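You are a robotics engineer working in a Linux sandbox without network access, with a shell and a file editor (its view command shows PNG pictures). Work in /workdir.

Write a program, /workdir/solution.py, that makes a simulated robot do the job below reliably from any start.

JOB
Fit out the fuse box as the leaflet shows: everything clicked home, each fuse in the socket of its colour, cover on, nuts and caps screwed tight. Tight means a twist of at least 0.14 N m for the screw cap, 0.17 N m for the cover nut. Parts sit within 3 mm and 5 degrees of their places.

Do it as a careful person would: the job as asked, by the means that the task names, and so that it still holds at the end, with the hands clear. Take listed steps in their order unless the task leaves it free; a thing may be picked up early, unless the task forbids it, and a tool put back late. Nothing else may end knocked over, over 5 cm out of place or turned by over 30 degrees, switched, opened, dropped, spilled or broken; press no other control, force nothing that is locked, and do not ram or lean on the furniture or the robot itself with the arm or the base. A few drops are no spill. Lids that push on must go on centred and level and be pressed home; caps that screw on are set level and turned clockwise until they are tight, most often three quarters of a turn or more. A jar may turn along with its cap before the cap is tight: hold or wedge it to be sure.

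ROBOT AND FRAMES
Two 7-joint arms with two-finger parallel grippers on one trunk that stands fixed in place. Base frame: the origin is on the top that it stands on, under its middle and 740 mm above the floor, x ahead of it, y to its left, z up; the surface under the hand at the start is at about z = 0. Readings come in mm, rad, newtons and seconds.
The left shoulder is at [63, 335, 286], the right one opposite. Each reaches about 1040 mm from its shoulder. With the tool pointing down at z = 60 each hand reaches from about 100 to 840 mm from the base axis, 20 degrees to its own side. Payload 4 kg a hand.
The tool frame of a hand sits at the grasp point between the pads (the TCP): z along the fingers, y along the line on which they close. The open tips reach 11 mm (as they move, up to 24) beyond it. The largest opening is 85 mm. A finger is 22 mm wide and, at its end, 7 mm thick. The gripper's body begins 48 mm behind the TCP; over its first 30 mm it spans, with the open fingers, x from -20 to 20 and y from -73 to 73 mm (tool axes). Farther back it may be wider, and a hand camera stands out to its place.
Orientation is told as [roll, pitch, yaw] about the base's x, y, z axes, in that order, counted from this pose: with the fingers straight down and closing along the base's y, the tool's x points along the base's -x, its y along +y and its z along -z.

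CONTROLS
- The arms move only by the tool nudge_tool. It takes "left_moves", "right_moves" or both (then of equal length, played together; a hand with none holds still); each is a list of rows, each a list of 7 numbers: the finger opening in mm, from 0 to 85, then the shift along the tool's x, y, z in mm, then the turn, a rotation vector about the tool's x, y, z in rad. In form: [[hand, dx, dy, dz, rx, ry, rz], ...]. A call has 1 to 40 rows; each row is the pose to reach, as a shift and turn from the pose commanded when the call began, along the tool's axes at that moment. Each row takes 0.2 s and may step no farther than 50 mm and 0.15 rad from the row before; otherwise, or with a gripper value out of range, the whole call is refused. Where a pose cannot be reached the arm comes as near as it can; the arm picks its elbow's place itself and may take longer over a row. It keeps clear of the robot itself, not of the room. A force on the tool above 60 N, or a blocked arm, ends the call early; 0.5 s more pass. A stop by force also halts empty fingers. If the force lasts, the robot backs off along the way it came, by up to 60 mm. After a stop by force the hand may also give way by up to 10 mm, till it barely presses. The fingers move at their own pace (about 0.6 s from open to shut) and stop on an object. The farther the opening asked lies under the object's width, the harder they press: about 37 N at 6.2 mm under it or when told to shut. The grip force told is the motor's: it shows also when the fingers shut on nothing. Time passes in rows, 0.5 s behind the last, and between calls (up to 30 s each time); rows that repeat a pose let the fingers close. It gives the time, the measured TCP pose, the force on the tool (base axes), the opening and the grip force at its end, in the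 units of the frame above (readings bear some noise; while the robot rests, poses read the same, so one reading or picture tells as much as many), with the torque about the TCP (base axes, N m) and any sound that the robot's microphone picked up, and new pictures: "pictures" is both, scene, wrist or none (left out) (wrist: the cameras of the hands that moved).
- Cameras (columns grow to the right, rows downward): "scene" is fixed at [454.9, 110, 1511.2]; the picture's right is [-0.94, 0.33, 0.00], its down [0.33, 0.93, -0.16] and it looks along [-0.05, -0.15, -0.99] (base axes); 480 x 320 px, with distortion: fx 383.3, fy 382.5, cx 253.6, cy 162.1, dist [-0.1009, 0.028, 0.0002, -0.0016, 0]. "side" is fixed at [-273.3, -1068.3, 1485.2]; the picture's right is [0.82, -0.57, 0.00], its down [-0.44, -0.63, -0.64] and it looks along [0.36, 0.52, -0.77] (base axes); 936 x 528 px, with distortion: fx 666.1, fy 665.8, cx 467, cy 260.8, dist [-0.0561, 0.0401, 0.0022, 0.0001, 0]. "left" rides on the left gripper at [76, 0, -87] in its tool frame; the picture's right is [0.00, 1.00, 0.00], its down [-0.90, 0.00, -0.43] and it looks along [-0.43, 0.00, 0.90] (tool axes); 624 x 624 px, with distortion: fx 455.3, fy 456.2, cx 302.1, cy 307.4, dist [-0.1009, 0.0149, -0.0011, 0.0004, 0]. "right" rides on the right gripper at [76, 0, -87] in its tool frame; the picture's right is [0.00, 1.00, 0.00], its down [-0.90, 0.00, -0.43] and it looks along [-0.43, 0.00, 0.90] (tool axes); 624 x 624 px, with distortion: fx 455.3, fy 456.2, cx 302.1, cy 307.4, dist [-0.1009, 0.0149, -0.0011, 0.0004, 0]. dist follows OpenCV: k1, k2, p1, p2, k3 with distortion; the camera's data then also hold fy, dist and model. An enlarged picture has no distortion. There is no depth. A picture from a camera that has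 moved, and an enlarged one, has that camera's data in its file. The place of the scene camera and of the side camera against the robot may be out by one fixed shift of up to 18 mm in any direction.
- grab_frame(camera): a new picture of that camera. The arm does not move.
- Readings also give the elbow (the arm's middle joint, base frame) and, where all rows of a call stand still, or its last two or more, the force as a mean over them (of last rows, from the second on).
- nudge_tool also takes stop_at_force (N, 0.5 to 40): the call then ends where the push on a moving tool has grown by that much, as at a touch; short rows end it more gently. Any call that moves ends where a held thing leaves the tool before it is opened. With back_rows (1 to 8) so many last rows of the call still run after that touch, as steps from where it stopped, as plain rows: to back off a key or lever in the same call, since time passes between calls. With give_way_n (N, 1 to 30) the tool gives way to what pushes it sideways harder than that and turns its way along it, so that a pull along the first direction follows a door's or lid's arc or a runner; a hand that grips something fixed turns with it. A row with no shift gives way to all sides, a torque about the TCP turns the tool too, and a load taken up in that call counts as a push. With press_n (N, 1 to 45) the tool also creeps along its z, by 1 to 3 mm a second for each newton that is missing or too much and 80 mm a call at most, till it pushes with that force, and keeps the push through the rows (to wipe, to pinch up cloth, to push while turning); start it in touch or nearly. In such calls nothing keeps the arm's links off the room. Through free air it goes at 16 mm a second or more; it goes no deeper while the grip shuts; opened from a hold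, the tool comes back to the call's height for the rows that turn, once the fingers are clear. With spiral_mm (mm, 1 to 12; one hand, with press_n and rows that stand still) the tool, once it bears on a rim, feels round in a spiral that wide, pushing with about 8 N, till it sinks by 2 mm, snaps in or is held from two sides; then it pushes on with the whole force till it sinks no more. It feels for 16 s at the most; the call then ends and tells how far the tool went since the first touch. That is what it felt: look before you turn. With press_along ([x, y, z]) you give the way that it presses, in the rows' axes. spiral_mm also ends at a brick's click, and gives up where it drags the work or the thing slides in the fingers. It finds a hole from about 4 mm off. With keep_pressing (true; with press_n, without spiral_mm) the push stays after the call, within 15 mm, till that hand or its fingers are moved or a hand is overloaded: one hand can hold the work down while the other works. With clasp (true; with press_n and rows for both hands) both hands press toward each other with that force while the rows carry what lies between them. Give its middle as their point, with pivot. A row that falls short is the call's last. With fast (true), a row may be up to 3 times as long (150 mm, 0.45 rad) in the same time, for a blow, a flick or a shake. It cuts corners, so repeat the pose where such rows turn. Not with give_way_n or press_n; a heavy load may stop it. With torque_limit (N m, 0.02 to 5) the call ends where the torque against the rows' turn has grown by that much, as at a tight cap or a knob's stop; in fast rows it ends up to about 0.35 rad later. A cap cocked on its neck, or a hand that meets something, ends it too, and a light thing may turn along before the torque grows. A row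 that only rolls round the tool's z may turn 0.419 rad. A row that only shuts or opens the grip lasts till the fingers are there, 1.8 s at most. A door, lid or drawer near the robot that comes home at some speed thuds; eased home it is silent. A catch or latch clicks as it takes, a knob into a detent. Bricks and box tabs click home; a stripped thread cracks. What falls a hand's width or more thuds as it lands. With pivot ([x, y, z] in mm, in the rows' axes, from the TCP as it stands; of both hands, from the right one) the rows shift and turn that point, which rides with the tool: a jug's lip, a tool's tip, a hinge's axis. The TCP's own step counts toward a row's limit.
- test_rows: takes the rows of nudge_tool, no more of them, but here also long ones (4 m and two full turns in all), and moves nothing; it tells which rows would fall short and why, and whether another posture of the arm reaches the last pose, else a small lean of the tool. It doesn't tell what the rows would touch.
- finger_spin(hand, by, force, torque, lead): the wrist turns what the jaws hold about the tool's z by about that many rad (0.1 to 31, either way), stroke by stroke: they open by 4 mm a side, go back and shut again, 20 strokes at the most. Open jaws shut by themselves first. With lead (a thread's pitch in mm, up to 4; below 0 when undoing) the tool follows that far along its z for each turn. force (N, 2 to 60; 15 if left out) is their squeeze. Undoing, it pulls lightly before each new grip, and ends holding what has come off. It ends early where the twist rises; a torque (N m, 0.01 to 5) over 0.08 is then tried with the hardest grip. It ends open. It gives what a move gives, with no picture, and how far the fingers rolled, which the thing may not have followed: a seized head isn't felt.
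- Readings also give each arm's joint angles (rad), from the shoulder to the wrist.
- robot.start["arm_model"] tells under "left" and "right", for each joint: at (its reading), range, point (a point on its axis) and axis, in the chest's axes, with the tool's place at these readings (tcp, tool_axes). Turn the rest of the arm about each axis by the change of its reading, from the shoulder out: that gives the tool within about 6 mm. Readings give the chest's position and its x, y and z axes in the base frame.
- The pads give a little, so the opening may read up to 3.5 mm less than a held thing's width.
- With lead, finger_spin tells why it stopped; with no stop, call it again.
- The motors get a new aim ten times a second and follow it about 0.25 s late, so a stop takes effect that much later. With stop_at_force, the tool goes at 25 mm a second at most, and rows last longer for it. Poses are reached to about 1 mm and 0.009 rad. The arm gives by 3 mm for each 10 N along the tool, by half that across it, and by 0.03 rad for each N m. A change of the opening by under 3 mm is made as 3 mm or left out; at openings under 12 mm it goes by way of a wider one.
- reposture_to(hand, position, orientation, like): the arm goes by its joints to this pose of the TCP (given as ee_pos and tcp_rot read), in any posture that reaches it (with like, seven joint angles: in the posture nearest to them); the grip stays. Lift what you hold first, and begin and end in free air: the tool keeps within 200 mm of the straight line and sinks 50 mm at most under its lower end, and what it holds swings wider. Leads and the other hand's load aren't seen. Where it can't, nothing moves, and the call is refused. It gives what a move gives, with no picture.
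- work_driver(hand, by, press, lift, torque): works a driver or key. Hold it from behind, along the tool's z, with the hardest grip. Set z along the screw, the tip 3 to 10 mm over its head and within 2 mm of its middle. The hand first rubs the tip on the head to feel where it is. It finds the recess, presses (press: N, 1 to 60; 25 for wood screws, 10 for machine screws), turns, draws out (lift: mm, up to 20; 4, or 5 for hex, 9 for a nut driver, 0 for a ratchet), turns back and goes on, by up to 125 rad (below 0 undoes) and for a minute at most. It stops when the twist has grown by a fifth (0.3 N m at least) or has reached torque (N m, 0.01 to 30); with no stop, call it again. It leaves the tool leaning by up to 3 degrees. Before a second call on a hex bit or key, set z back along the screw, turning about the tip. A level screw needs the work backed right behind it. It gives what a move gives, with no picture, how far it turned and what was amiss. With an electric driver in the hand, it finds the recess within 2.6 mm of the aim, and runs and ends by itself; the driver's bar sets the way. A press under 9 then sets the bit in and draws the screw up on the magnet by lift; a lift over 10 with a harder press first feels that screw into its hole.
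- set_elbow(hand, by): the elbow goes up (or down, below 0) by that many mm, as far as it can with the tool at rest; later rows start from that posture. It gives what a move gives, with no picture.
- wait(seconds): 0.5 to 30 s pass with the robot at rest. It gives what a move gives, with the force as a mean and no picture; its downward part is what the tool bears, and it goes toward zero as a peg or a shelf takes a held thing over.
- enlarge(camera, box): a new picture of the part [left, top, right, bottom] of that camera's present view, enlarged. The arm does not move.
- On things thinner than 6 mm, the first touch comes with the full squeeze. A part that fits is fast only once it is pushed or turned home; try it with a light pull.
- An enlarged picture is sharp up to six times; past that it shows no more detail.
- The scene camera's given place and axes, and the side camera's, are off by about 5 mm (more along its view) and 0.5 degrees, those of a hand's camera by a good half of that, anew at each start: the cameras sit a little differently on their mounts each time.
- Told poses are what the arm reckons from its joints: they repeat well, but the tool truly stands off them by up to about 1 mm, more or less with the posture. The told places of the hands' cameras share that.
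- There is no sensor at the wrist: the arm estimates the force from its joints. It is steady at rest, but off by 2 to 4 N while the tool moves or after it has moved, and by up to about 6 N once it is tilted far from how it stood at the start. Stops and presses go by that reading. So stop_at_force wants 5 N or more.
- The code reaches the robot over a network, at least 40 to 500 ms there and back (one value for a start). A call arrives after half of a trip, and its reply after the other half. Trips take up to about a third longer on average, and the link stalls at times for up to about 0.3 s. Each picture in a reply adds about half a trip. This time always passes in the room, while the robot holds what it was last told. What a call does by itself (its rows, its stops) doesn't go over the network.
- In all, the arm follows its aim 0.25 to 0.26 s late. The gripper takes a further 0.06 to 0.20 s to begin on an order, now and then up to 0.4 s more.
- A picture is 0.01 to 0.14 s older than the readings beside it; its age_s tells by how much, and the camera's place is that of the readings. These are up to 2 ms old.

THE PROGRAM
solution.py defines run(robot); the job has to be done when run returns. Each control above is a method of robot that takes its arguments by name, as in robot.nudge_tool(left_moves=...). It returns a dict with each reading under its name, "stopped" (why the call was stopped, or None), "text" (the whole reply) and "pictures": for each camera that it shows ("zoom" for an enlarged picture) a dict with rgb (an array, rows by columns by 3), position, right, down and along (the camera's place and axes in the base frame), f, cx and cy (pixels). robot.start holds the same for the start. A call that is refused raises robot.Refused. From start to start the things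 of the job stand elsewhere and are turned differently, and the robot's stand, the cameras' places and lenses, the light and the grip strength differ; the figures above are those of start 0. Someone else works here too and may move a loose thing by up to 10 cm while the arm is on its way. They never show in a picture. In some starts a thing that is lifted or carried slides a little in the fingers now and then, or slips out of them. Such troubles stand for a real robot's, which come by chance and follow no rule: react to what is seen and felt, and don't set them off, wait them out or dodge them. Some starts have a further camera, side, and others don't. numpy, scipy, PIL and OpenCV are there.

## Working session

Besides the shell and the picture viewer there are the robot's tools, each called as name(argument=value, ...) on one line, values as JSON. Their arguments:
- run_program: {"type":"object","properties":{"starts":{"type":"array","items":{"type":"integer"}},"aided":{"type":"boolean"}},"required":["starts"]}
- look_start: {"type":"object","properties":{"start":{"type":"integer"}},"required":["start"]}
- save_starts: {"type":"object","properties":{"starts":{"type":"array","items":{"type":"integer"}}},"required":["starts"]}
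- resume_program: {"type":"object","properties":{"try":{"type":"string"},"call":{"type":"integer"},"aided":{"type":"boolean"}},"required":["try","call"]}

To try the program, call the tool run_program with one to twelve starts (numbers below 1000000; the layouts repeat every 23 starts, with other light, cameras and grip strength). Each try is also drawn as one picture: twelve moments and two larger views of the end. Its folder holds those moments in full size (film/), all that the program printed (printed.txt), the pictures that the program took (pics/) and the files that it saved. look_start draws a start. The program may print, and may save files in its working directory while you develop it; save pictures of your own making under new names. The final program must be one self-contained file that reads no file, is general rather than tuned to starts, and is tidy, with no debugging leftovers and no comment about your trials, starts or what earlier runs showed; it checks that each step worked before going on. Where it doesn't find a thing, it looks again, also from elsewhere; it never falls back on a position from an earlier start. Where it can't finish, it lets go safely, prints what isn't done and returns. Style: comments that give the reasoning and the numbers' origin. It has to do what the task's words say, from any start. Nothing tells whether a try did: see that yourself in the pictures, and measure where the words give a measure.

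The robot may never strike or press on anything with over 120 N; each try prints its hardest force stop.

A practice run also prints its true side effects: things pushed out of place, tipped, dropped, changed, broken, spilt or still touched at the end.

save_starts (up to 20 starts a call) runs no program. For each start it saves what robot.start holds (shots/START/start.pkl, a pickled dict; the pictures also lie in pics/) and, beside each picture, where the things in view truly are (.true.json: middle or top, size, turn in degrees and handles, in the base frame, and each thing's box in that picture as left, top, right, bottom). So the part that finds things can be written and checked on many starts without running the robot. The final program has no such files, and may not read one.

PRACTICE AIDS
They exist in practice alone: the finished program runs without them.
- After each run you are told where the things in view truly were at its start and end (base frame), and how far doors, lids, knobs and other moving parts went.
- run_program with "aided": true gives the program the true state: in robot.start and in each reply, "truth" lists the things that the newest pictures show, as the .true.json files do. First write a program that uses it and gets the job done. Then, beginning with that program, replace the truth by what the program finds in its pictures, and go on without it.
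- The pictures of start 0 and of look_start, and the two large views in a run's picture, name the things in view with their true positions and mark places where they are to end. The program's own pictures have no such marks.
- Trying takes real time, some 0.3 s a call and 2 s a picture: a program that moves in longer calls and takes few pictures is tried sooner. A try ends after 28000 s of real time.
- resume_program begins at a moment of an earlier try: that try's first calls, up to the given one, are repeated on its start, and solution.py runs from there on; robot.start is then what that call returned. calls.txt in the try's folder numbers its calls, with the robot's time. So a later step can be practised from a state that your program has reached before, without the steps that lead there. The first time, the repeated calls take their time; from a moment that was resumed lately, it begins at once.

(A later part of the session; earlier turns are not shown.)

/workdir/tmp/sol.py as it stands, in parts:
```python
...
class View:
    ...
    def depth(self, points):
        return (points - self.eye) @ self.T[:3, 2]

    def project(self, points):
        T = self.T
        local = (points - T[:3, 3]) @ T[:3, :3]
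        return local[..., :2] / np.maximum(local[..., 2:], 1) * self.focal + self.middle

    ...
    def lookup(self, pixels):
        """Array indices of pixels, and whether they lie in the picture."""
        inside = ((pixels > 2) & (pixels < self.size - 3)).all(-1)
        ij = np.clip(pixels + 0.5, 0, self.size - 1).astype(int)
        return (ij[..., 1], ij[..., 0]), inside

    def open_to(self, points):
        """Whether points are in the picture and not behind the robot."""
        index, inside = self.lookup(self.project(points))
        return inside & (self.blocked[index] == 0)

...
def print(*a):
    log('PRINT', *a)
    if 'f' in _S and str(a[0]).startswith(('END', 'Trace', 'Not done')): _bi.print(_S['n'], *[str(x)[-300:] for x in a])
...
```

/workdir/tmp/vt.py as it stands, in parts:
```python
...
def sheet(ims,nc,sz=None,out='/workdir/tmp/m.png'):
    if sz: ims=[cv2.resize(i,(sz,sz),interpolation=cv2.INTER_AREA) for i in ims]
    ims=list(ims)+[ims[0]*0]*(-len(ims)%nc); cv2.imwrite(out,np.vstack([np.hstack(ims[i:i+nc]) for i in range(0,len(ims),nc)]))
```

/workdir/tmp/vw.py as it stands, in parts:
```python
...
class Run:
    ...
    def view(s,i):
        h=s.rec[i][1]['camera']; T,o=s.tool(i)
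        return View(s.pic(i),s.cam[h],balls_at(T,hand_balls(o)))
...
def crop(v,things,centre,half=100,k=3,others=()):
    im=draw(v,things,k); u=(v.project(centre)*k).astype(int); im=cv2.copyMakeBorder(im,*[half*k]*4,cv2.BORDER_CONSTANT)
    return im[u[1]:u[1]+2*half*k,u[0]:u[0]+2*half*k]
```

run_program(starts=[101,102,103,104,105,106,107,108,109,112])

```text
start 101: the program ran to its end; ended at 3054 s after 1154 calls; force stops 0; side effects: none; picture: runs/024_start101/film.png
truly, at the start (base frame, mm): bottle fuse middle [183.0, -173.0, 25.0], turned -180.0 degrees; bottle fuse middle [165.0, -296.0, 25.0], turned -102.0 degrees; bottle fuse middle [132.0, -385.0, 25.0], turned 113.0 degrees; bottle fuse middle [604.0, -421.0, 25.0], turned 166.0 degrees; fuse box cover middle [383.0, 277.0, 35.0], turned -11.0 degrees; screw cap middle [364.0, -493.0, 17.0], turned 92.0 degrees; screw cap middle [668.0, -478.0, 17.0], turned 132.0 degrees; screw cap middle [362.0, -313.0, 17.0], turned 25.0 degrees; screw cap middle [203.0, -478.0, 17.0], turned 47.0 degrees; main switch middle [653.0, -614.0, 18.0], turned 104.0 degrees; earth-leakage breaker middle [257.0, -388.0, 18.0], turned -11.0 degrees; staircase timer middle [491.0, -629.0, 18.0], turned 42.0 degrees; bell transformer middle [234.0, -664.0, 18.0], turned -13.0 degrees; neutral bar middle [383.0, -597.0, 7.0], turned 79.0 degrees; earth bar middle [365.0, -420.0, 7.0], turned -142.0 degrees; cable grommet middle [253.0, 107.0, 13.0], turned 6.0 degrees
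truly, at the end (base frame, mm): bottle fuse middle [441.0, -48.0, 63.0], turned 16.0 degrees; bottle fuse middle [441.0, -106.0, 63.0], turned -117.0 degrees; bottle fuse middle [441.0, -165.0, 63.0], turned 83.0 degrees; bottle fuse middle [441.0, -223.0, 63.0], turned 167.0 degrees; fuse box cover middle [375.0, -135.0, 52.0], turned -90.0 degrees; screw cap middle [441.0, -106.0, 79.0], turned 128.0 degrees; screw cap middle [441.0, -164.0, 79.0], turned -150.0 degrees; screw cap middle [441.0, -48.0, 79.0], turned 92.0 degrees; screw cap middle [441.0, -222.0, 79.0], turned 93.0 degrees; main switch middle [325.0, -77.0, 57.0], turned -90.0 degrees; earth-leakage breaker middle [325.0, -116.0, 57.0], turned -90.0 degrees; staircase timer middle [325.0, -155.0, 55.0], turned -90.0 degrees; bell transformer middle [234.0, -664.0, 18.0], turned -13.0 degrees; neutral bar middle [325.0, -32.0, 30.0], turned -90.0 degrees; earth bar middle [325.0, -238.0, 30.0], turned -90.0 degrees; cable grommet middle [395.0, -135.0, 30.0], turned 36.0 degrees
1154 END sim 3054 real 5322 ['bell transformer']

start 102: the program ran to its end; ended at 2314 s after 778 calls; force stops 0; side effects: none; picture: runs/024_start102/film.png
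truly, at the start (base frame, mm): bottle fuse middle [426.0, -308.0, 25.0], turned -23.0 degrees; bottle fuse middle [475.0, -273.0, 25.0], turned 51.0 degrees; bottle fuse middle [76.0, 48.0, 25.0], turned 14.0 degrees; bottle fuse middle [210.0, -374.0, 25.0], turned -153.0 degrees; fuse box cover middle [384.0, 533.0, 35.0], turned 74.0 degrees; screw cap middle [399.0, -51.0, 17.0], turned 111.0 degrees; screw cap middle [310.0, -289.0, 17.0], turned 168.0 degrees; screw cap middle [576.0, -119.0, 17.0], turned -68.0 degrees; screw cap middle [525.0, -266.0, 17.0], turned -84.0 degrees; main switch middle [209.0, -230.0, 18.0], turned 177.0 degrees; earth-leakage breaker middle [9.0, -136.0, 18.0], turned 102.0 degrees; staircase timer middle [328.0, -141.0, 18.0], turned 162.0 degrees; bell transformer middle [248.0, -89.0, 18.0], turned -150.0 degrees; neutral bar middle [509.0, -370.0, 7.0], turned 160.0 degrees; earth bar middle [58.0, 113.0, 7.0], turned 130.0 degrees; cable grommet middle [181.0, 312.0, 13.0], turned -15.0 degrees
truly, at the end (base frame, mm): bottle fuse middle [392.0, 202.0, 63.0], turned 53.0 degrees; bottle fuse middle [391.0, 144.0, 63.0], turned 81.0 degrees; bottle fuse middle [391.0, 86.0, 63.0], turned 13.0 degrees; bottle fuse middle [391.0, 28.0, 63.0], turned 162.0 degrees; fuse box cover middle [325.0, 115.0, 52.0], turned -90.0 degrees; screw cap middle [391.0, 202.0, 79.0], turned 115.0 degrees; screw cap middle [391.0, 144.0, 79.0], turned -143.0 degrees; screw cap middle [391.0, 28.0, 79.0], turned -77.0 degrees; screw cap middle [391.0, 86.0, 79.0], turned -73.0 degrees; main switch middle [275.0, 174.0, 57.0], turned -90.0 degrees; earth-leakage breaker middle [275.0, 134.0, 57.0], turned -90.0 degrees; staircase timer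 middle [275.0, 95.0, 55.0], turned -90.0 degrees; bell transformer middle [275.0, 56.0, 52.0], turned 90.0 degrees; neutral bar middle [275.0, 218.0, 30.0], turned 90.0 degrees; earth bar middle [275.0, 12.0, 30.0], turned -90.0 degrees; cable grommet middle [345.0, 115.0, 30.0], turned -45.0 degrees
778 END sim 2314 real 4194

start 103: the program ran to its end; ended at 2254 s after 695 calls; force stops 0; side effects: none; picture: runs/024_start103/film.png
truly, at the start (base frame, mm): bottle fuse middle [473.0, -294.0, 25.0], turned 5.0 degrees; bottle fuse middle [537.0, -505.0, 25.0], turned -170.0 degrees; bottle fuse middle [653.0, -515.0, 25.0], turned 175.0 degrees; bottle fuse middle [476.0, -143.0, 25.0], turned -114.0 degrees; fuse box cover middle [371.0, 140.0, 35.0], turned -83.0 degrees; screw cap middle [600.0, -436.0, 17.0], turned 142.0 degrees; screw cap middle [596.0, -591.0, 17.0], turned -129.0 degrees; screw cap middle [160.0, -256.0, 17.0], turned -130.0 degrees; screw cap middle [460.0, -687.0, 17.0], turned 148.0 degrees; main switch middle [306.0, -670.0, 18.0], turned -120.0 degrees; earth-leakage breaker middle [59.0, -448.0, 18.0], turned -90.0 degrees; staircase timer middle [109.0, -629.0, 18.0], turned 1.0 degrees; bell transformer middle [294.0, -545.0, 18.0], turned 129.0 degrees; neutral bar middle [268.0, -434.0, 7.0], turned 174.0 degrees; earth bar middle [186.0, -360.0, 7.0], turned 36.0 degrees; cable grommet middle [202.0, 187.0, 13.0], turned -142.0 degrees
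truly, at the end (base frame, mm): bottle fuse middle [391.0, -98.0, 63.0], turned 51.0 degrees; bottle fuse middle [391.0, -157.0, 63.0], turned -170.0 degrees; bottle fuse middle [391.0, -214.0, 63.0], turned 159.0 degrees; bottle fuse middle [391.0, -272.0, 63.0], turned -144.0 degrees; fuse box cover middle [326.0, -185.0, 52.0], turned -90.0 degrees; screw cap middle [391.0, -156.0, 79.0], turned -147.0 degrees; screw cap middle [391.0, -214.0, 79.0], turned -52.0 degrees; screw cap middle [391.0, -98.0, 79.0], turned -127.0 degrees; screw cap middle [391.0, -272.0, 79.0], turned -164.0 degrees; main switch middle [275.0, -127.0, 57.0], turned -90.0 degrees; earth-leakage breaker middle [275.0, -166.0, 57.0], turned -90.0 degrees; staircase timer middle [275.0, -205.0, 55.0], turned -90.0 degrees; bell transformer middle [275.0, -244.0, 52.0], turned -90.0 degrees; neutral bar middle [275.0, -82.0, 30.0], turned 90.0 degrees; earth bar middle [275.0, -288.0, 30.0], turned 90.0 degrees; cable grommet middle [345.0, -185.0, 30.0], turned -97.0 degrees
695 END sim 2254 real 3977

start 104: the program ran to its end; ended at 3381 s after 1162 calls; force stops 0; side effects: none; picture: runs/024_start104/film.png
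truly, at the start (base frame, mm): bottle fuse middle [522.0, -267.0, 25.0], turned 153.0 degrees; bottle fuse middle [365.0, -345.0, 25.0], turned -89.0 degrees; bottle fuse middle [406.0, -532.0, 25.0], turned 28.0 degrees; bottle fuse middle [383.0, -393.0, 25.0], turned -38.0 degrees; fuse box cover middle [463.0, 426.0, 35.0], turned 20.0 degrees; screw cap middle [510.0, -95.0, 17.0], turned -58.0 degrees; screw cap middle [651.0, -244.0, 17.0], turned 69.0 degrees; screw cap middle [321.0, -259.0, 17.0], turned 72.0 degrees; screw cap middle [344.0, -515.0, 17.0], turned -15.0 degrees; main switch middle [594.0, -374.0, 18.0], turned -63.0 degrees; earth-leakage breaker middle [165.0, 15.0, 18.0], turned -156.0 degrees; staircase timer middle [209.0, -339.0, 18.0], turned 20.0 degrees; bell transformer middle [286.0, -176.0, 18.0], turned -1.0 degrees; neutral bar middle [196.0, -80.0, 7.0], turned 165.0 degrees; earth bar middle [172.0, -170.0, 7.0], turned 109.0 degrees; cable grommet middle [101.0, 124.0, 13.0], turned -9.0 degrees
truly, at the end (base frame, mm): bottle fuse middle [441.0, 101.0, 63.0], turned 153.0 degrees; bottle fuse middle [441.0, 43.0, 63.0], turned -75.0 degrees; bottle fuse middle [442.0, -14.0, 63.0], turned 73.0 degrees; bottle fuse middle [441.0, -72.0, 63.0], turned -8.0 degrees; fuse box cover middle [376.0, 14.0, 52.0], turned -90.0 degrees; screw cap middle [441.0, 102.0, 79.0], turned -37.0 degrees; screw cap middle [441.0, -14.0, 79.0], turned 91.0 degrees; screw cap middle [441.0, 44.0, 79.0], turned 106.0 degrees; screw cap middle [441.0, -72.0, 79.0], turned 48.0 degrees; main switch middle [325.0, 73.0, 57.0], turned -90.0 degrees; earth-leakage breaker middle [325.0, 34.0, 57.0], turned -90.0 degrees; staircase timer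 middle [325.0, -5.0, 55.0], turned -90.0 degrees; bell transformer middle [325.0, -44.0, 52.0], turned -91.0 degrees; neutral bar middle [325.0, 118.0, 30.0], turned -90.0 degrees; earth bar middle [325.0, -88.0, 30.0], turned 90.0 degrees; cable grommet middle [395.0, -43.0, 30.0], turned 51.0 degrees
1162 END sim 3380 real 5742 ['nut']

start 105: the program ran to its end; ended at 2123 s after 699 calls; force stops 0; side effects: none; picture: runs/024_start105/film.png
truly, at the start (base frame, mm): bottle fuse middle [211.0, -188.0, 25.0], turned 57.0 degrees; bottle fuse middle [540.0, -444.0, 25.0], turned -40.0 degrees; bottle fuse middle [169.0, -172.0, 25.0], turned 79.0 degrees; bottle fuse middle [265.0, -239.0, 25.0], turned 140.0 degrees; fuse box cover middle [470.0, 364.0, 35.0], turned -1.0 degrees; screw cap middle [175.0, -92.0, 17.0], turned -153.0 degrees; screw cap middle [517.0, -275.0, 17.0], turned -89.0 degrees; screw cap middle [510.0, -494.0, 17.0], turned -6.0 degrees; screw cap middle [157.0, -326.0, 17.0], turned -104.0 degrees; main switch middle [340.0, -345.0, 18.0], turned -53.0 degrees; earth-leakage breaker middle [337.0, -246.0, 18.0], turned 91.0 degrees; staircase timer middle [333.0, -496.0, 18.0], turned 99.0 degrees; bell transformer middle [602.0, -267.0, 18.0], turned 146.0 degrees; neutral bar middle [535.0, -361.0, 7.0], turned 45.0 degrees; earth bar middle [435.0, -485.0, 7.0], turned -131.0 degrees; cable grommet middle [220.0, 455.0, 13.0], turned -100.0 degrees
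truly, at the end (base frame, mm): bottle fuse middle [441.0, 101.0, 63.0], turned 57.0 degrees; bottle fuse middle [441.0, 43.0, 63.0], turned 5.0 degrees; bottle fuse middle [441.0, -14.0, 63.0], turned 79.0 degrees; bottle fuse middle [441.0, -72.0, 63.0], turned 140.0 degrees; fuse box cover middle [376.0, 14.0, 52.0], turned -90.0 degrees; screw cap middle [441.0, 102.0, 79.0], turned -133.0 degrees; screw cap middle [441.0, 44.0, 79.0], turned -86.0 degrees; screw cap middle [441.0, -14.0, 79.0], turned 59.0 degrees; screw cap middle [441.0, -72.0, 79.0], turned -42.0 degrees; main switch middle [325.0, 73.0, 57.0], turned -90.0 degrees; earth-leakage breaker middle [325.0, 34.0, 57.0], turned -90.0 degrees; staircase timer middle [325.0, -5.0, 55.0], turned -90.0 degrees; bell transformer middle [325.0, -44.0, 52.0], turned -90.0 degrees; neutral bar middle [325.0, 118.0, 30.0], turned -90.0 degrees; earth bar middle [325.0, -88.0, 30.0], turned 90.0 degrees; cable grommet middle [395.0, -43.0, 30.0], turned -54.0 degrees
699 END sim 2123 real 3937

start 106: the program ran to its end; ended at 2412 s after 731 calls; force stops 0; side effects: none; picture: runs/024_start106/film.png
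truly, at the start (base frame, mm): bottle fuse middle [228.0, -384.0, 25.0], turned 80.0 degrees; bottle fuse middle [184.0, -329.0, 25.0], turned -101.0 degrees; bottle fuse middle [532.0, -353.0, 25.0], turned -77.0 degrees; bottle fuse middle [530.0, -158.0, 25.0], turned -10.0 degrees; fuse box cover middle [539.0, 285.0, 35.0], turned -22.0 degrees; screw cap middle [284.0, -465.0, 17.0], turned 149.0 degrees; screw cap middle [614.0, -435.0, 17.0], turned -88.0 degrees; screw cap middle [222.0, -558.0, 17.0], turned -125.0 degrees; screw cap middle [426.0, -620.0, 17.0], turned -165.0 degrees; main switch middle [654.0, -519.0, 18.0], turned 6.0 degrees; earth-leakage breaker middle [310.0, -360.0, 18.0], turned 57.0 degrees; staircase timer middle [304.0, -624.0, 18.0], turned -160.0 degrees; bell transformer middle [197.0, -246.0, 18.0], turned -37.0 degrees; neutral bar middle [296.0, -532.0, 7.0], turned 107.0 degrees; earth bar middle [179.0, -474.0, 7.0], turned -31.0 degrees; cable grommet middle [185.0, -9.0, 13.0], turned -88.0 degrees
truly, at the end (base frame, mm): bottle fuse middle [441.0, -48.0, 63.0], turned -146.0 degrees; bottle fuse middle [441.0, -106.0, 63.0], turned -99.0 degrees; bottle fuse middle [441.0, -164.0, 63.0], turned -46.0 degrees; bottle fuse middle [441.0, -222.0, 63.0], turned -10.0 degrees; fuse box cover middle [375.0, -136.0, 52.0], turned -90.0 degrees; screw cap middle [441.0, -48.0, 79.0], turned -151.0 degrees; screw cap middle [441.0, -106.0, 79.0], turned -25.0 degrees; screw cap middle [441.0, -164.0, 79.0], turned -63.0 degrees; screw cap middle [441.0, -222.0, 79.0], turned -116.0 degrees; main switch middle [325.0, -77.0, 57.0], turned -90.0 degrees; earth-leakage breaker middle [325.0, -116.0, 57.0], turned -90.0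 degrees; staircase timer middle [325.0, -155.0, 55.0], turned -90.0 degrees; bell transformer middle [325.0, -194.0, 52.0], turned -90.0 degrees; neutral bar middle [325.0, -32.0, 30.0], turned -90.0 degrees; earth bar middle [325.0, -238.0, 30.0], turned 90.0 degrees; cable grommet middle [395.0, -135.0, 30.0], turned -28.0 degrees
731 END sim 2412 real 4233

start 107: the program ran to its end; ended at 2469 s after 829 calls; force stops 0; side effects: none; picture: runs/024_start107/film.png
truly, at the start (base frame, mm): bottle fuse middle [129.0, 32.0, 25.0], turned -133.0 degrees; bottle fuse middle [475.0, 0.0, 25.0], turned -46.0 degrees; bottle fuse middle [125.0, -67.0, 25.0], turned -140.0 degrees; bottle fuse middle [278.0, -86.0, 25.0], turned -90.0 degrees; fuse box cover middle [418.0, 571.0, 35.0], turned 97.0 degrees; screw cap middle [485.0, -357.0, 17.0], turned 148.0 degrees; screw cap middle [229.0, -101.0, 17.0], turned -151.0 degrees; screw cap middle [522.0, -256.0, 17.0], turned 136.0 degrees; screw cap middle [603.0, -286.0, 17.0], turned 54.0 degrees; main switch middle [617.0, -104.0, 18.0], turned 80.0 degrees; earth-leakage breaker middle [116.0, -173.0, 18.0], turned -19.0 degrees; staircase timer middle [353.0, -61.0, 18.0], turned -170.0 degrees; bell transformer middle [315.0, -303.0, 18.0], turned -35.0 degrees; neutral bar middle [196.0, 149.0, 7.0], turned -97.0 degrees; earth bar middle [164.0, 275.0, 7.0], turned -112.0 degrees; cable grommet middle [458.0, 337.0, 13.0], turned -7.0 degrees
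truly, at the end (base frame, mm): bottle fuse middle [442.0, 252.0, 63.0], turned -103.0 degrees; bottle fuse middle [441.0, 194.0, 63.0], turned -62.0 degrees; bottle fuse middle [441.0, 136.0, 63.0], turned 174.0 degrees; bottle fuse middle [441.0, 78.0, 63.0], turned -123.0 degrees; fuse box cover middle [376.0, 164.0, 52.0], turned -90.0 degrees; screw cap middle [441.0, 78.0, 79.0], turned 152.0 degrees; screw cap middle [441.0, 252.0, 79.0], turned -72.0 degrees; screw cap middle [441.0, 194.0, 79.0], turned 177.0 degrees; screw cap middle [441.0, 136.0, 79.0], turned 71.0 degrees; main switch middle [325.0, 223.0, 57.0], turned -90.0 degrees; earth-leakage breaker middle [325.0, 184.0, 57.0], turned -90.0 degrees; staircase timer middle [325.0, 145.0, 55.0], turned -90.0 degrees; bell transformer middle [325.0, 106.0, 52.0], turned -90.0 degrees; neutral bar middle [325.0, 268.0, 30.0], turned 90.0 degrees; earth bar middle [325.0, 62.0, 30.0], turned -90.0 degrees; cable grommet middle [395.0, 223.0, 30.0], turned -96.0 degrees
829 END sim 2469 real 4257

start 108: the program ran to its end; ended at 2433 s after 939 calls; force stops 0; side effects: none; picture: runs/024_start108/film.png
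truly, at the start (base frame, mm): bottle fuse middle [468.0, 45.0, 25.0], turned -124.0 degrees; bottle fuse middle [483.0, -146.0, 25.0], turned -94.0 degrees; bottle fuse middle [357.0, -264.0, 25.0], turned -85.0 degrees; bottle fuse middle [463.0, -225.0, 25.0], turned -65.0 degrees; fuse box cover middle [328.0, 601.0, 35.0], turned 159.0 degrees; screw cap middle [549.0, -68.0, 17.0], turned -134.0 degrees; screw cap middle [355.0, -207.0, 17.0], turned 137.0 degrees; screw cap middle [439.0, -303.0, 17.0], turned 79.0 degrees; screw cap middle [45.0, -74.0, 17.0], turned 80.0 degrees; main switch middle [250.0, -108.0, 18.0], turned -58.0 degrees; earth-leakage breaker middle [76.0, 188.0, 18.0], turned 27.0 degrees; staircase timer middle [133.0, 35.0, 18.0], turned -133.0 degrees; bell transformer middle [172.0, -228.0, 18.0], turned 65.0 degrees; neutral bar middle [284.0, -242.0, 7.0], turned -177.0 degrees; earth bar middle [277.0, 20.0, 7.0], turned 52.0 degrees; cable grommet middle [72.0, 426.0, 13.0], turned 55.0 degrees
truly, at the end (base frame, mm): bottle fuse middle [391.0, 302.0, 63.0], turned -124.0 degrees; bottle fuse middle [392.0, 244.0, 63.0], turned -34.0 degrees; bottle fuse middle [391.0, 186.0, 63.0], turned -56.0 degrees; bottle fuse middle [391.0, 127.0, 63.0], turned -51.0 degrees; fuse box cover middle [326.0, 214.0, 52.0], turned -90.0 degrees; screw cap middle [391.0, 302.0, 79.0], turned -143.0 degrees; screw cap middle [391.0, 186.0, 79.0], turned -128.0 degrees; screw cap middle [391.0, 128.0, 79.0], turned 140.0 degrees; screw cap middle [391.0, 244.0, 79.0], turned 97.0 degrees; main switch middle [275.0, 273.0, 57.0], turned -90.0 degrees; earth-leakage breaker middle [275.0, 234.0, 57.0], turned -90.0 degrees; staircase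 timer middle [275.0, 195.0, 55.0], turned -90.0 degrees; bell transformer middle [275.0, 156.0, 52.0], turned -90.0 degrees; neutral bar middle [275.0, 318.0, 30.0], turned 90.0 degrees; earth bar middle [275.0, 112.0, 30.0], turned 90.0 degrees; cable grommet middle [345.0, 157.0, 30.0], turned 149.0 degrees
939 END sim 2433 real 4146 ['nut', 'nut']

start 109: the program ran to its end; ended at 2440 s after 689 calls; force stops 0; side effects: none; picture: runs/024_start109/film.png
truly, at the start (base frame, mm): bottle fuse middle [268.0, -141.0, 25.0], turned 103.0 degrees; bottle fuse middle [523.0, 27.0, 25.0], turned 169.0 degrees; bottle fuse middle [533.0, -90.0, 25.0], turned 137.0 degrees; bottle fuse middle [504.0, -40.0, 25.0], turned 150.0 degrees; fuse box cover middle [488.0, 558.0, 35.0], turned 152.0 degrees; screw cap middle [261.0, -40.0, 17.0], turned -7.0 degrees; screw cap middle [316.0, -322.0, 17.0], turned -112.0 degrees; screw cap middle [666.0, -121.0, 17.0], turned -87.0 degrees; screw cap middle [487.0, -266.0, 17.0], turned -5.0 degrees; main switch middle [367.0, -90.0, 18.0], turned -23.0 degrees; earth-leakage breaker middle [81.0, -162.0, 18.0], turned 98.0 degrees; staircase timer middle [604.0, -294.0, 18.0], turned 103.0 degrees; bell transformer middle [138.0, -20.0, 18.0], turned -133.0 degrees; neutral bar middle [218.0, -232.0, 7.0], turned 111.0 degrees; earth bar middle [349.0, -234.0, 7.0], turned -43.0 degrees; cable grommet middle [169.0, 332.0, 13.0], turned -14.0 degrees
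truly, at the end (base frame, mm): bottle fuse middle [441.0, 252.0, 63.0], turned 88.0 degrees; bottle fuse middle [441.0, 193.0, 63.0], turned -176.0 degrees; bottle fuse middle [440.0, 136.0, 63.0], turned 151.0 degrees; bottle fuse middle [441.0, 78.0, 63.0], turned 164.0 degrees; fuse box cover middle [376.0, 165.0, 52.0], turned -90.0 degrees; screw cap middle [441.0, 252.0, 79.0], turned 84.0 degrees; screw cap middle [441.0, 78.0, 79.0], turned -106.0 degrees; screw cap middle [441.0, 194.0, 79.0], turned -68.0 degrees; screw cap middle [441.0, 136.0, 79.0], turned 10.0 degrees; main switch middle [325.0, 223.0, 57.0], turned -90.0 degrees; earth-leakage breaker middle [325.0, 184.0, 57.0], turned -90.0 degrees; staircase timer middle [325.0, 145.0, 55.0], turned -90.0 degrees; bell transformer middle [325.0, 106.0, 52.0], turned -90.0 degrees; neutral bar middle [325.0, 268.0, 30.0], turned 90.0 degrees; earth bar middle [325.0, 62.0, 30.0], turned 90.0 degrees; cable grommet middle [395.0, 107.0, 30.0], turned 30.0 degrees
689 END sim 2440 real 4239

start 112: the program ran to its end; ended at 2548 s after 770 calls; force stops 0; side effects: none; picture: runs/024_start112/film.png
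truly, at the start (base frame, mm): bottle fuse middle [309.0, -629.0, 25.0], turned -88.0 degrees; bottle fuse middle [139.0, -403.0, 25.0], turned 10.0 degrees; bottle fuse middle [-32.0, -379.0, 25.0], turned 62.0 degrees; bottle fuse middle [382.0, -471.0, 25.0], turned -90.0 degrees; fuse box cover middle [271.0, 212.0, 35.0], turned -71.0 degrees; screw cap middle [358.0, -362.0, 17.0], turned 176.0 degrees; screw cap middle [517.0, -461.0, 17.0], turned 93.0 degrees; screw cap middle [225.0, -673.0, 17.0], turned 146.0 degrees; screw cap middle [226.0, -546.0, 17.0], turned -84.0 degrees; main switch middle [127.0, -509.0, 38.0], turned -90.0 degrees; earth-leakage breaker middle [227.0, -419.0, 18.0], turned 166.0 degrees; staircase timer middle [133.0, -682.0, 18.0], turned 109.0 degrees; bell transformer middle [401.0, -677.0, 18.0], turned 158.0 degrees; neutral bar middle [-33.0, -541.0, 7.0], turned -154.0 degrees; earth bar middle [-29.0, -256.0, 7.0], turned 119.0 degrees; cable grommet middle [-100.0, -71.0, 13.0], turned 165.0 degrees
truly, at the end (base frame, mm): bottle fuse middle [292.0, -98.0, 63.0], turned -12.0 degrees; bottle fuse middle [291.0, -156.0, 63.0], turned 95.0 degrees; bottle fuse middle [291.0, -214.0, 63.0], turned -119.0 degrees; bottle fuse middle [292.0, -272.0, 63.0], turned -60.0 degrees; fuse box cover middle [225.0, -186.0, 52.0], turned -90.0 degrees; screw cap middle [291.0, -98.0, 79.0], turned -150.0 degrees; screw cap middle [291.0, -214.0, 79.0], turned 82.0 degrees; screw cap middle [291.0, -272.0, 79.0], turned -135.0 degrees; screw cap middle [291.0, -156.0, 79.0], turned -4.0 degrees; main switch middle [175.0, -126.0, 57.0], turned -90.0 degrees; earth-leakage breaker middle [175.0, -165.0, 57.0], turned -90.0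 degrees; staircase timer middle [175.0, -205.0, 55.0], turned -90.0 degrees; bell transformer middle [175.0, -243.0, 52.0], turned -90.0 degrees; neutral bar middle [175.0, -82.0, 30.0], turned -90.0 degrees; earth bar middle [175.0, -288.0, 30.0], turned 90.0 degrees; cable grommet middle [245.0, -185.0, 30.0], turned -30.0 degrees
770 END sim 2548 real 4424
```

```bash
cd /workdir/runs; sort -k4 -n -r ../tmp/mem.txt | head -2; for s in 101 102 103 104 105 106 107 108 109 112; do echo "=== $s $(grep STEP 024_start$s/log.txt | tail -1)"; grep  "PRINT\|FAILED\|FREE\|thud\|crack\|fallen" 024_start$s/log.txt | cut -c1-130 | awk '{k=$0; sub(/^ *[0-9]+ +[0-9.]+/,"",k); if(k!=p)print; p=k}' | head -14; done
```

```text
13:53:33 Mem: 3984 3732 91 13 398 251 0.53 0.65 1.21 1/177 28374
13:54:33 Mem: 3984 3695 139 13 387 289 0.25 0.54 1.14 2/178 28381
=== 101 1129 2915.3 STEP cap real 5091 cpu 346 MB 1424
 290  648.1 PRINT earth-leakage breaker: the earth-leakage breaker isn't where it was
 396  870.0 PRINT bell transformer: no bell transformer is to be found
 809 1775.0 FAILED bell transformer
 825 1802.6 PRINT green fuse: the left hand fell short of its aim (None)
1154 3053.8 PRINT END sim 3054 real 5322 ['bell transformer']
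=== 102  753 2177.2 STEP cap real 3999 cpu 343 MB 304
 603 1439.8 PRINT nut: the nut has been moved
 611 1457.9    fallen nut None
 629 1503.1 PRINT nut: the nut doesn't tighten (the grip shut on nothing)
 636 1514.7    fallen nut (array([88.5, 11.6, 77. ]), array([ 0.01, -0.03,  1.  ]), 'quality 0.82')
 638 1528.7    close look (array([-0. , -0.2, -0. ]), 'up 1.0 quality 0.86', 3, 'FREE')
 778 2314.2 PRINT END sim 2314 real 4194 
=== 103  670 2109.4 STEP cap real 3847 cpu 248 MB 308
 159  399.4 PRINT earth bar: the left hand fell short of its aim (None)
 695 2253.7 PRINT END sim 2254 real 3977 
=== 104 1127 3215.7 STEP cap real 5570 cpu 473 MB 296
 243  628.0    close look (array([0.3, 0.4, 0.2]), 'up -0.0 quality 0.76', 4, 'FREE')
 245  659.5    close look (array([0.7, 0.2, 0.6]), 'up -0.0 quality 0.78', 4, 'FREE')
 538 1434.0    !! reposture_to stopped (right hand): the held thing left the tool; the commanded pose is now the measured one thud
 538 1434.0 PRINT nut: the nut slipped out of the fingers
 564 1725.8 PRINT nut: the nut doesn't tighten (None)
 571 1741.1    fallen nut (array([110.7,  17.6,  72.3]), array([0.08, 0.01, 1.  ]), 'quality 0.67')
 581 1764.6    fallen nut (array([110.4,  17.9,  72. ]), array([ 0.03, -0.06,  1.  ]), 'quality 0.72')
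 612 1827.8 PRINT nut: no nut is to be found
 619 1845.0    fallen nut (array([110.1,  17.6,  71.9]), array([ 0.01, -0.07,  1.  ]), 'quality 0.81')
 629 1869.2    fallen nut (array([110.7,  17.7,  72.2]), array([ 0.03, -0.06,  1.  ]), 'quality 0.73')
 662 1941.5 PRINT nut: no nut is to be found
 666 1949.9    fallen nut (array([110.7,  17.7,  71.9]), array([ 0.05, -0.06,  1.  ]), 'quality 0.83')
 676 1972.5    fallen nut (array([110.6,  17.2,  72.8]), array([ 0.12, -0.02,  0.99]), 'quality 0.77')
 709 2045.6 PRINT nut: no nut is to be found
=== 105  673 1984.9 STEP cap real 3805 cpu 285 MB 317
 699 2122.9 PRINT END sim 2123 real 3937 
=== 106  706 2267.7 STEP cap real 4041 cpu 379 MB 348
 110  320.6 PRINT grommet: the grommet isn't where it was
 118  354.4    fallen grommet None
 185  496.9 PRINT earth bar: the earth bar has been moved
 192  512.0    fallen earth bar None
 197  528.1 PRINT earth bar: the earth bar isn't where it was
 369  968.5    close look (array([-0.4,  0. ,  0.7]), 'up 0.0 quality 0.81', 2, 'FREE')
 407 1057.6    close look (array([0.2, 0. , 0.4]), 'up 0.0 quality 0.80', 4, 'FREE')
 410 1090.1    close look (array([-0.1, -1.5,  0.2]), 'up 0.0 quality 0.80', 4, 'FREE')
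 447 1163.8 PRINT green fuse: the green fuse isn't where it was
 635 1851.4 PRINT cap: the cap isn't where it was
 731 2412.4 PRINT END sim 2412 real 4233 
=== 107  804 2326.9 STEP cap real 4053 cpu 243 MB 287
 195  483.0 PRINT neutral bar: the left hand fell short of its aim (None)
 372  893.7    close look (array([2.4, 0. , 0.4]), 'up 0.0 quality 0.85', 2, 'FREE')
 375  913.4    close look (array([-0.2,  0.2, -0.1]), 'up -0.0 quality 0.85', 3, 'FREE')
 423 1022.0 PRINT green fuse: the right hand fell short of its aim (None)
 487 1136.8 PRINT red fuse: the right hand fell short of its aim (None)
 551 1248.5 PRINT blue fuse: the right hand fell short of its aim (None)
 615 1353.9 PRINT yellow fuse: the right hand fell short of its aim (None)
 724 1900.1 PRINT cap: the cap has been moved
 730 1910.5    fallen cap None
 829 2468.6 PRINT END sim 2469 real 4257 
=== 108  910 2293.5 STEP cap real 3973 cpu 364 MB 317
  74  212.8 PRINT grommet: the grommet has been moved
  86  238.1    fallen grommet None
 590 1290.9 PRINT nut: the nut has been moved
 747 1672.0 PRINT nut: the nut can't be gripped where it is
 747 1672.0 FAILED nut
 756 1692.5 PRINT nut: the nut has been moved
 790 1775.2 PRINT nut: the nut can't be gripped where it is
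 822 1856.5 FAILED nut
 939 2432.9 PRINT END sim 2433 real 4146 ['nut', 'nut']
=== 109  664 2294.8 STEP cap real 4036 cpu 374 MB 287
 361  947.4 PRINT bell transformer: the bell transformer isn't where it was
 385 1084.4    close look (array([0.1, 0. , 0.1]), 'up -0.0 quality 0.67', 3, 'FREE')
 445 1230.7 PRINT red fuse: the red fuse isn't where it was
 689 2440.0 PRINT END sim 2440 real 4239 
=== 112  744 2399.1 STEP cap real 4192 cpu 430 MB 300
 134  359.3 PRINT earth bar: the right arm finds no clear way
 392 1038.7    close look (array([ 9.1, -3.6, 15.8]), 'up -0.1 quality 0.12', 2, 'FREE')
 393 1038.7 PRINT bell transformer: the bell transformer isn't where it was
 401 1066.9    fallen bell transformer None
 518 1346.1 PRINT blue fuse: the left arm finds no clear way
 770 2548.2 PRINT END sim 2548 real 4424 
```

```bash
cd /workdir/runs; sed -n '1,45p' 024_start101/log.txt | grep "found\|SURVEY\|bare" | cut -c1-150; awk '$1>=255 && $1<=440' 024_start101/log.txt | grep -v "   box\|held\|tight\|touch\|pressed" | cut -c1-150 | head -50
```

```text
  30   78.8    found nut [167. -32.   7.] up 1.0 quality 0.92 []
  30   78.8    found grommet [ 233. -191.   13.] up 1.0 quality 0.83 []
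  30   78.8    found cap [ 363. -313.   17.] up 1.0 quality 0.70 []
  30   78.8    found green fuse [ 183. -174.   25.] up 1.0 quality 0.72 []
  30   78.8    found nut [510.  47.   7.] up 1.0 quality 0.84 []
  30   78.8    found grommet [253. 107.  13.] up 1.0 quality 0.84 []
  30   78.8    found earth-leakage breaker [ 258. -387.   18.] up -0.0 quality 0.82 []
  30   78.8    found earth bar [ 364. -420.    7.] up 0.0 quality 0.97 []
  30   78.8    found red fuse [ 165. -296.   25.] up 1.0 quality 0.84 []
  30   78.8    found cap [ 364. -492.   17.] up 1.0 quality 0.75 []
  33  117.3    found grommet [ 87. 177.  13.] up 1.0 quality 0.87 []
  33  117.3    found blue fuse [ 132. -385.   25.] up 1.0 quality 0.76 []
  35  127.3    found cover [383. 277.  35.] up 1.0 quality 0.97 []
  39  142.5    found timer [ 491. -629.   18.] up 0.0 quality 1.00 []
  39  142.5    found earth-leakage breaker [ 239. -666.   18.] up -0.0 quality 0.81 []
  39  142.5    found neutral bar [ 389. -598.    7.] up -0.0 quality 0.70 []
  39  142.5    found cap [ 203. -479.   17.] up 1.0 quality 0.68 []
  39  142.5    found yellow fuse [ 603. -420.   25.] up 1.0 quality 0.72 []
  41  153.2    found main switch [ 652. -613.   18.] up 0.0 quality 0.79 []
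  41  153.2    found cap [ 667. -478.   17.] up 1.0 quality 0.71 []
  70  214.6 SURVEY 20 missing ['bell transformer'] colours (1, 0, 2, 3) least q 0.54
 272  606.8    check [-0.9 -0.9 -0.5] 0.002 support 0.85 ['0.94', '0.95']
 272  606.8 STEP earth-leakage breaker real 1658 cpu 143 MB 348
 272  606.8   plan right [  80. -780.    0.] lean 45 45 opening 61.0 cost 12.9 19.5
 275  613.3    close look (array([0.3, 0.2, 0. ]), 'up -0.0 quality 0.70', 4, '')
 277  624.9    last look [ 0.2  0.9 -0.3] 0.002 support 0.60 colour 0.95
 286  643.6   plan right [ 260. -640.    0.] lean 30 60 opening 61.0 cost 7.7 22.5
 289  648.1    close look (array([0.1, 0.1, 0. ]), 'up -0.0 quality 0.00', 3, '')
 290  648.1 PRINT earth-leakage breaker: the earth-leakage breaker isn't where it was
 295  671.5   plan right final lean 0 0 opening 61.0 cost 3.9 11.7
 297  676.9    close look (array([ 0.9,  1. , -0.1]), 'up 1.0 quality 0.66', 1, '')
 299  679.1    last look [ 0.1 -1.3 -0.2] 0.001 support 0.48 colour 0.69
 318  716.0    check [-0.1  0.5 -0.6] 0.000 support 0.89 ['0.93', '0.88']
 318  716.0 STEP timer real 1977 cpu 174 MB 348
 318  716.0   plan right [ 360. -660.    0.] lean 30 60 opening 61.0 cost 7.6 19.4
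 322  723.4    close look (array([-0.3, -0.6, -0. ]), 'up 0.0 quality 0.71', 2, '')
 324  731.1    last look [-0.1  0.2 -0.3] 0.001 support 0.61 colour 0.98
 334  750.2   plan right final lean 0 0 opening 61.0 cost 4.4 4.9
 337  756.1    close look (array([-0.1,  0.1, -0.1]), 'up 1.0 quality 0.77', 1, '')
 339  758.9    last look [ 0.2 -0.3 -0.3] 0.000 support 0.68 colour 0.99
 357  788.2    check [ 0.2  0.  -0.6] 0.006 support 0.80 ['1.00', '0.98']
 357  788.2 STEP bell transformer real 2117 cpu 183 MB 356
 396  870.0 PRINT bell transformer: no bell transformer is to be found
 431  944.8 PRINT bell transformer: no bell transformer is to be found
```

View /workdir/runs/024_start101/film.png

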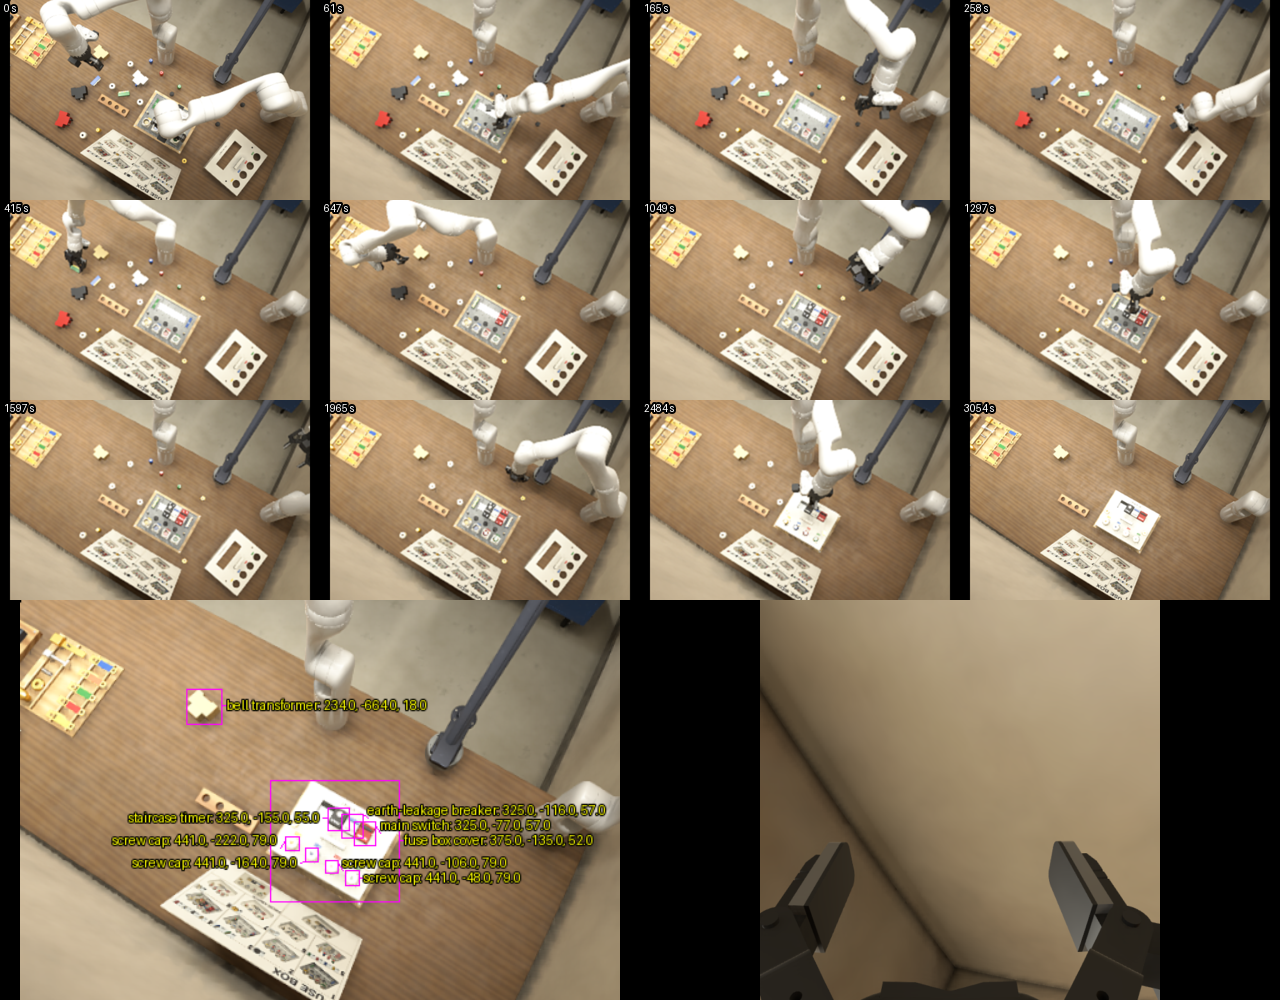

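```bash
cd /workdir/tmp; cat cr.py vw.py zv.py vt.py | head -90
```

```text
"""cr.py run x y z half call... : crops round a point -> m.png"""
from vw import *
R=Run(sys.argv[1]); c=np.array(sys.argv[2:5],float); half=int(sys.argv[5]); ims=[]
for i in map(int,sys.argv[6:]):
    v=R.view(i); im=crop(v,[],c,half,max(1,150//half)); im=cv2.resize(im,(300,300)); cv2.putText(im,str(i),(5,20),0,.6,(0,255,255),2); ims.append(im)
nc=min(len(ims),4); ims+=[ims[0]*0]*(-len(ims)%nc); cv2.imwrite('/workdir/tmp/m.png',np.vstack([np.hstack(ims[i:i+nc]) for i in range(0,len(ims),nc)]))
"""views from a recorded run, with the run's calibration (parsed from printed.txt)"""
import re
from vt import *
from rec import load, pic
class Run:
    def __init__(s, run):
        s.rec=load(run); s.new=int(run[:3])>18; import os; f=f'/workdir/runs/{run}/log.txt'; s.text=open(f if os.path.exists(f) else f'/workdir/runs/{run}/printed.txt').read(); s.cam={h:Camera() for h in HANDS}; s.box={}
        for m in re.finditer(r'(\d+) +[\d.]+ +mount \[(.*?)\] \[(.*?)\] box \[(.*?)\]',s.text.split('EXTRA')[0]):
            h=s.rec[int(m[1])][1]['camera']; f=lambda t:np.array(t.split(),float)
            s.cam[h].mount=pose(f(m[2]),Rotation.from_rotvec(f(m[3])/1000).as_matrix()); s.box[h]=f(m[4])
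        for i,(n,k,r) in enumerate(s.rec[:40]):
            if n=='grab_frame': s.view(i)
    def tool(s,i,h=None):
        h=h or s.rec[i][1]['camera']
        while isinstance(s.rec[i][2],str) or h+'_ee_pos' not in s.rec[i][2]: i-=1
        r=s.rec[i][2]; return pose(r[h+'_ee_pos'],rpy(r[h+'_tcp_rot'])), r[h+'_opening']
    def view(s,i):
        h=s.rec[i][1]['camera']; T,o=s.tool(i)
        return View(s.pic(i),s.cam[h],balls_at(T,hand_balls(o)))
    def pic(s,i):
        h=s.rec[i][1]['camera']; p=pic(s.rec[i][2],h)
        if s.new: p['position']=placed(s.tool(i)[0],(inverse(s.tool(0,h)[0])@camera_pose(s.rec[0][2]['pictures'][h]))[:3,3])
        return p
def crop(v,things,centre,half=100,k=3,others=()):
    im=draw(v,things,k); u=(v.project(centre)*k).astype(int); im=cv2.copyMakeBorder(im,*[half*k]*4,cv2.BORDER_CONSTANT)
    return im[u[1]:u[1]+2*half*k,u[0]:u[0]+2*half*k]
from vw import *
import ast
def zoomview(R,i):
    """view for the enlarge call after grab_frame i"""
    h=R.rec[i][1]['camera']; p=pic(R.rec[i+1][2],'zoom'); p['position']=R.pic(i)['position']; p.setdefault('fy',p['f']); p['dist']=[0.]*5
    cam=Camera(); cam.mount=R.cam[h].mount; cam.wood_tints=list(R.cam[h].wood_tints)*3
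    v=View(p,cam,np.zeros((0,4))); return v
def sets(run):
    R=Run(run); out={}
    for m in re.finditer(r'POSE (.*?) (\d) (\[\[.*\]\])',R.text): out[m[1],int(m[2])]=dict(T=np.array(ast.literal_eval(m[3])),calls=[],R=R)
    for m in re.finditer(r'(\d+) +[\d.]+ VIEW (.*?) (\d) ',R.text): out[m[2],int(m[3])]['calls'].append(int(m[1]))
    return {k:v for k,v in out.items() if v['calls']}
K={k.name:k for k in KINDS}
if __name__=='__main__':
    S={**sets('021_start13'),**sets('021_start3')}; ims=[]
    for key,s in S.items():
        if not any(a in key[0] for a in sys.argv[1:]): continue
        vs=[s['R'].view(i) for i in s['calls']]; sh=K[key[0]].shape
        T,sup=fit_edges(vs,sh,s['T'],np.array([5,5,2,.1,.1,.3]),12); print(key,sup,placed(T,sh.centre),T[:3,2])
        for i in s['calls']:
            z=zoomview(s['R'],i); 
            ims.append(cv2.resize(draw(z,[Thing(sh,T)],1,False)[150:-150,150:-150],(260,260),interpolation=cv2.INTER_AREA))
    print(z.size,z.focal); sheet(ims,4)
import sys,pickle,json,time
sys.path.insert(0,'/workdir/tmp')
from sol import *
from builtins import print
np.set_printoptions(precision=2,suppress=True,linewidth=170)
def rpy(r): return Rotation.from_euler('xyz',r).as_matrix()@TOOL_DOWN
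def handballs(p,R,op):
    b=hand_balls(op); return np.c_[placed(pose(p,R),b[:,:3]),b[:,3]]
def startview(n,h,cam=None):
    st=pickle.load(open(f'/workdir/shots/{n}/start.pkl','rb'))
    return View(st['pictures'][h],cam or Camera(),handballs(st[h+'_ee_pos'],rpy(st[h+'_tcp_rot']),85))
def shotview(s,cam=None): return View(s['pic'],cam or Camera(),handballs(*s['pose'],s['opening']))
PAL=np.array([[0,0,255],[0,255,0],[255,0,0],[0,220,255],[255,255,255],[120,0,120]])
def classim(v):
    im=(v.maps[:6,...,None]*PAL[:,None,None]).max(0); im[v.wood]=np.maximum(im[v.wood],[20,50,70]); return im.astype(np.uint8)
def draw(v,things,k=1,mask=True):
    im=np.clip(v.smooth[:,:,::-1],0,255).astype(np.uint8).copy()
    if mask:
        c,_=cv2.findContours(v.blocked,cv2.RETR_LIST,cv2.CHAIN_APPROX_NONE); cv2.drawContours(im,c,-1,(0,255,0),1)
    im=cv2.resize(im,None,fx=k,fy=k,interpolation=cv2.INTER_CUBIC)
    for t in things:
        P=placed(t.T,t.shape.outline(placed(inverse(t.T),v.eye))[0]); P=P[v.unhidden(P,things)]
        for u in ((v.project(P)+.5)*k-.5).round().astype(int): im[max(u[1],0):u[1]+1+(k>1 or v.focal[0]>900)*(1+(v.focal[0]>900)),max(u[0],0):u[0]+1+(k>1 or v.focal[0]>900)*(1+(v.focal[0]>900))]=(255,0,255)
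        if hasattr(t,'kind'): u=(v.project(t.centre)*k).astype(int); cv2.putText(im,'%s %.2f'%(t.kind.name[:9],t.quality),(int(u[0])-20,int(u[1])-14*k),0,.42,(255,255,0),1)
    return im
def sheet(ims,nc,sz=None,out='/workdir/tmp/m.png'):
    if sz: ims=[cv2.resize(i,(sz,sz),interpolation=cv2.INTER_AREA) for i in ims]
    ims=list(ims)+[ims[0]*0]*(-len(ims)%nc); cv2.imwrite(out,np.vstack([np.hstack(ims[i:i+nc]) for i in range(0,len(ims),nc)]))
```

```bash
cd /workdir/tmp; sed -i 's|np.clip(v.smooth\[:,:,::-1\],0,255)|np.clip(v.smooth[:,:,::-1]/SHADES,0,255)|; s|im=(v.maps\[:6,...,None\]\*PAL|im=(v.maps[:6,...,None]/100*PAL|' vt.py; cat > t43.py <<'E'
from zv import *
R=Run('024_start101'); c=np.array([234,-664,18.]); ims=[]
calls=[i for i,(n,k,r) in enumerate(R.rec[:500]) if n=='grab_frame']
for i in calls:
    v=R.view(i)
    if v.open_to(c[None])[0] and v.depth(c)<700 and len(ims)<12:
        ij=v.lookup(v.project(c+[0,0,18]))[0]; h=int(70*v.focal[0]/v.depth(c))
        print(i,R.rec[i][1]['camera'],v.smooth[ij]/100,v.maps[:6,ij[0],ij[1]],np.median(v.smooth[v.wood],0)/100)
        im=cv2.resize(crop(v,[],c,h,1),(200,200)); cv2.putText(im,str(i),(5,20),0,.6,(0,255,255),2); ims.append(im)
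sheet(ims,6)
E
python t43.py
```

```text
39 right [254.29 254.12 248.42] [ 35  35  35  35 100   0] [194.09 159.18 117.8 ]
41 right [254.74 254.78 229.6 ] [ 35  35  35  35 100   0] [179.28 147.16 109.09]
43 right [249.81 251.95 227.79] [ 35  35  35  35 100   0] [168.62 138.85 103.57]
66 right [241.82 244.47 207.46] [35 35 35 35 70  0] [179.   146.85 109.17]
68 right [250.5  252.62 229.44] [ 35  35  35  35 100   0] [177.4  145.38 107.73]
198 right [254.83 255.   219.04] [35 35 35 35 96  0] [167.02 136.83 100.48]
289 right [254.13 253.9  205.72] [35 35 35 77 23  0] [177.07 145.07 106.26]
290 right [254.45 254.7  209.23] [35 35 35 61 39  0] [179.23 146.91 107.65]
337 right [255.   254.99 234.1 ] [ 35  35  35  35 100   0] [177.24 143.42 102.9 ]
365 right [236.04 239.48 215.87] [ 35  35  35  35 100   0] [166.69 136.05  99.46]
369 right [248.19 250.42 224.03] [ 35  35  35  35 100   0] [175.99 144.27 106.84]
371 right [254.99 254.99 222.35] [ 35  35  35  35 100   0] [185.43 152.13 112.71]
```

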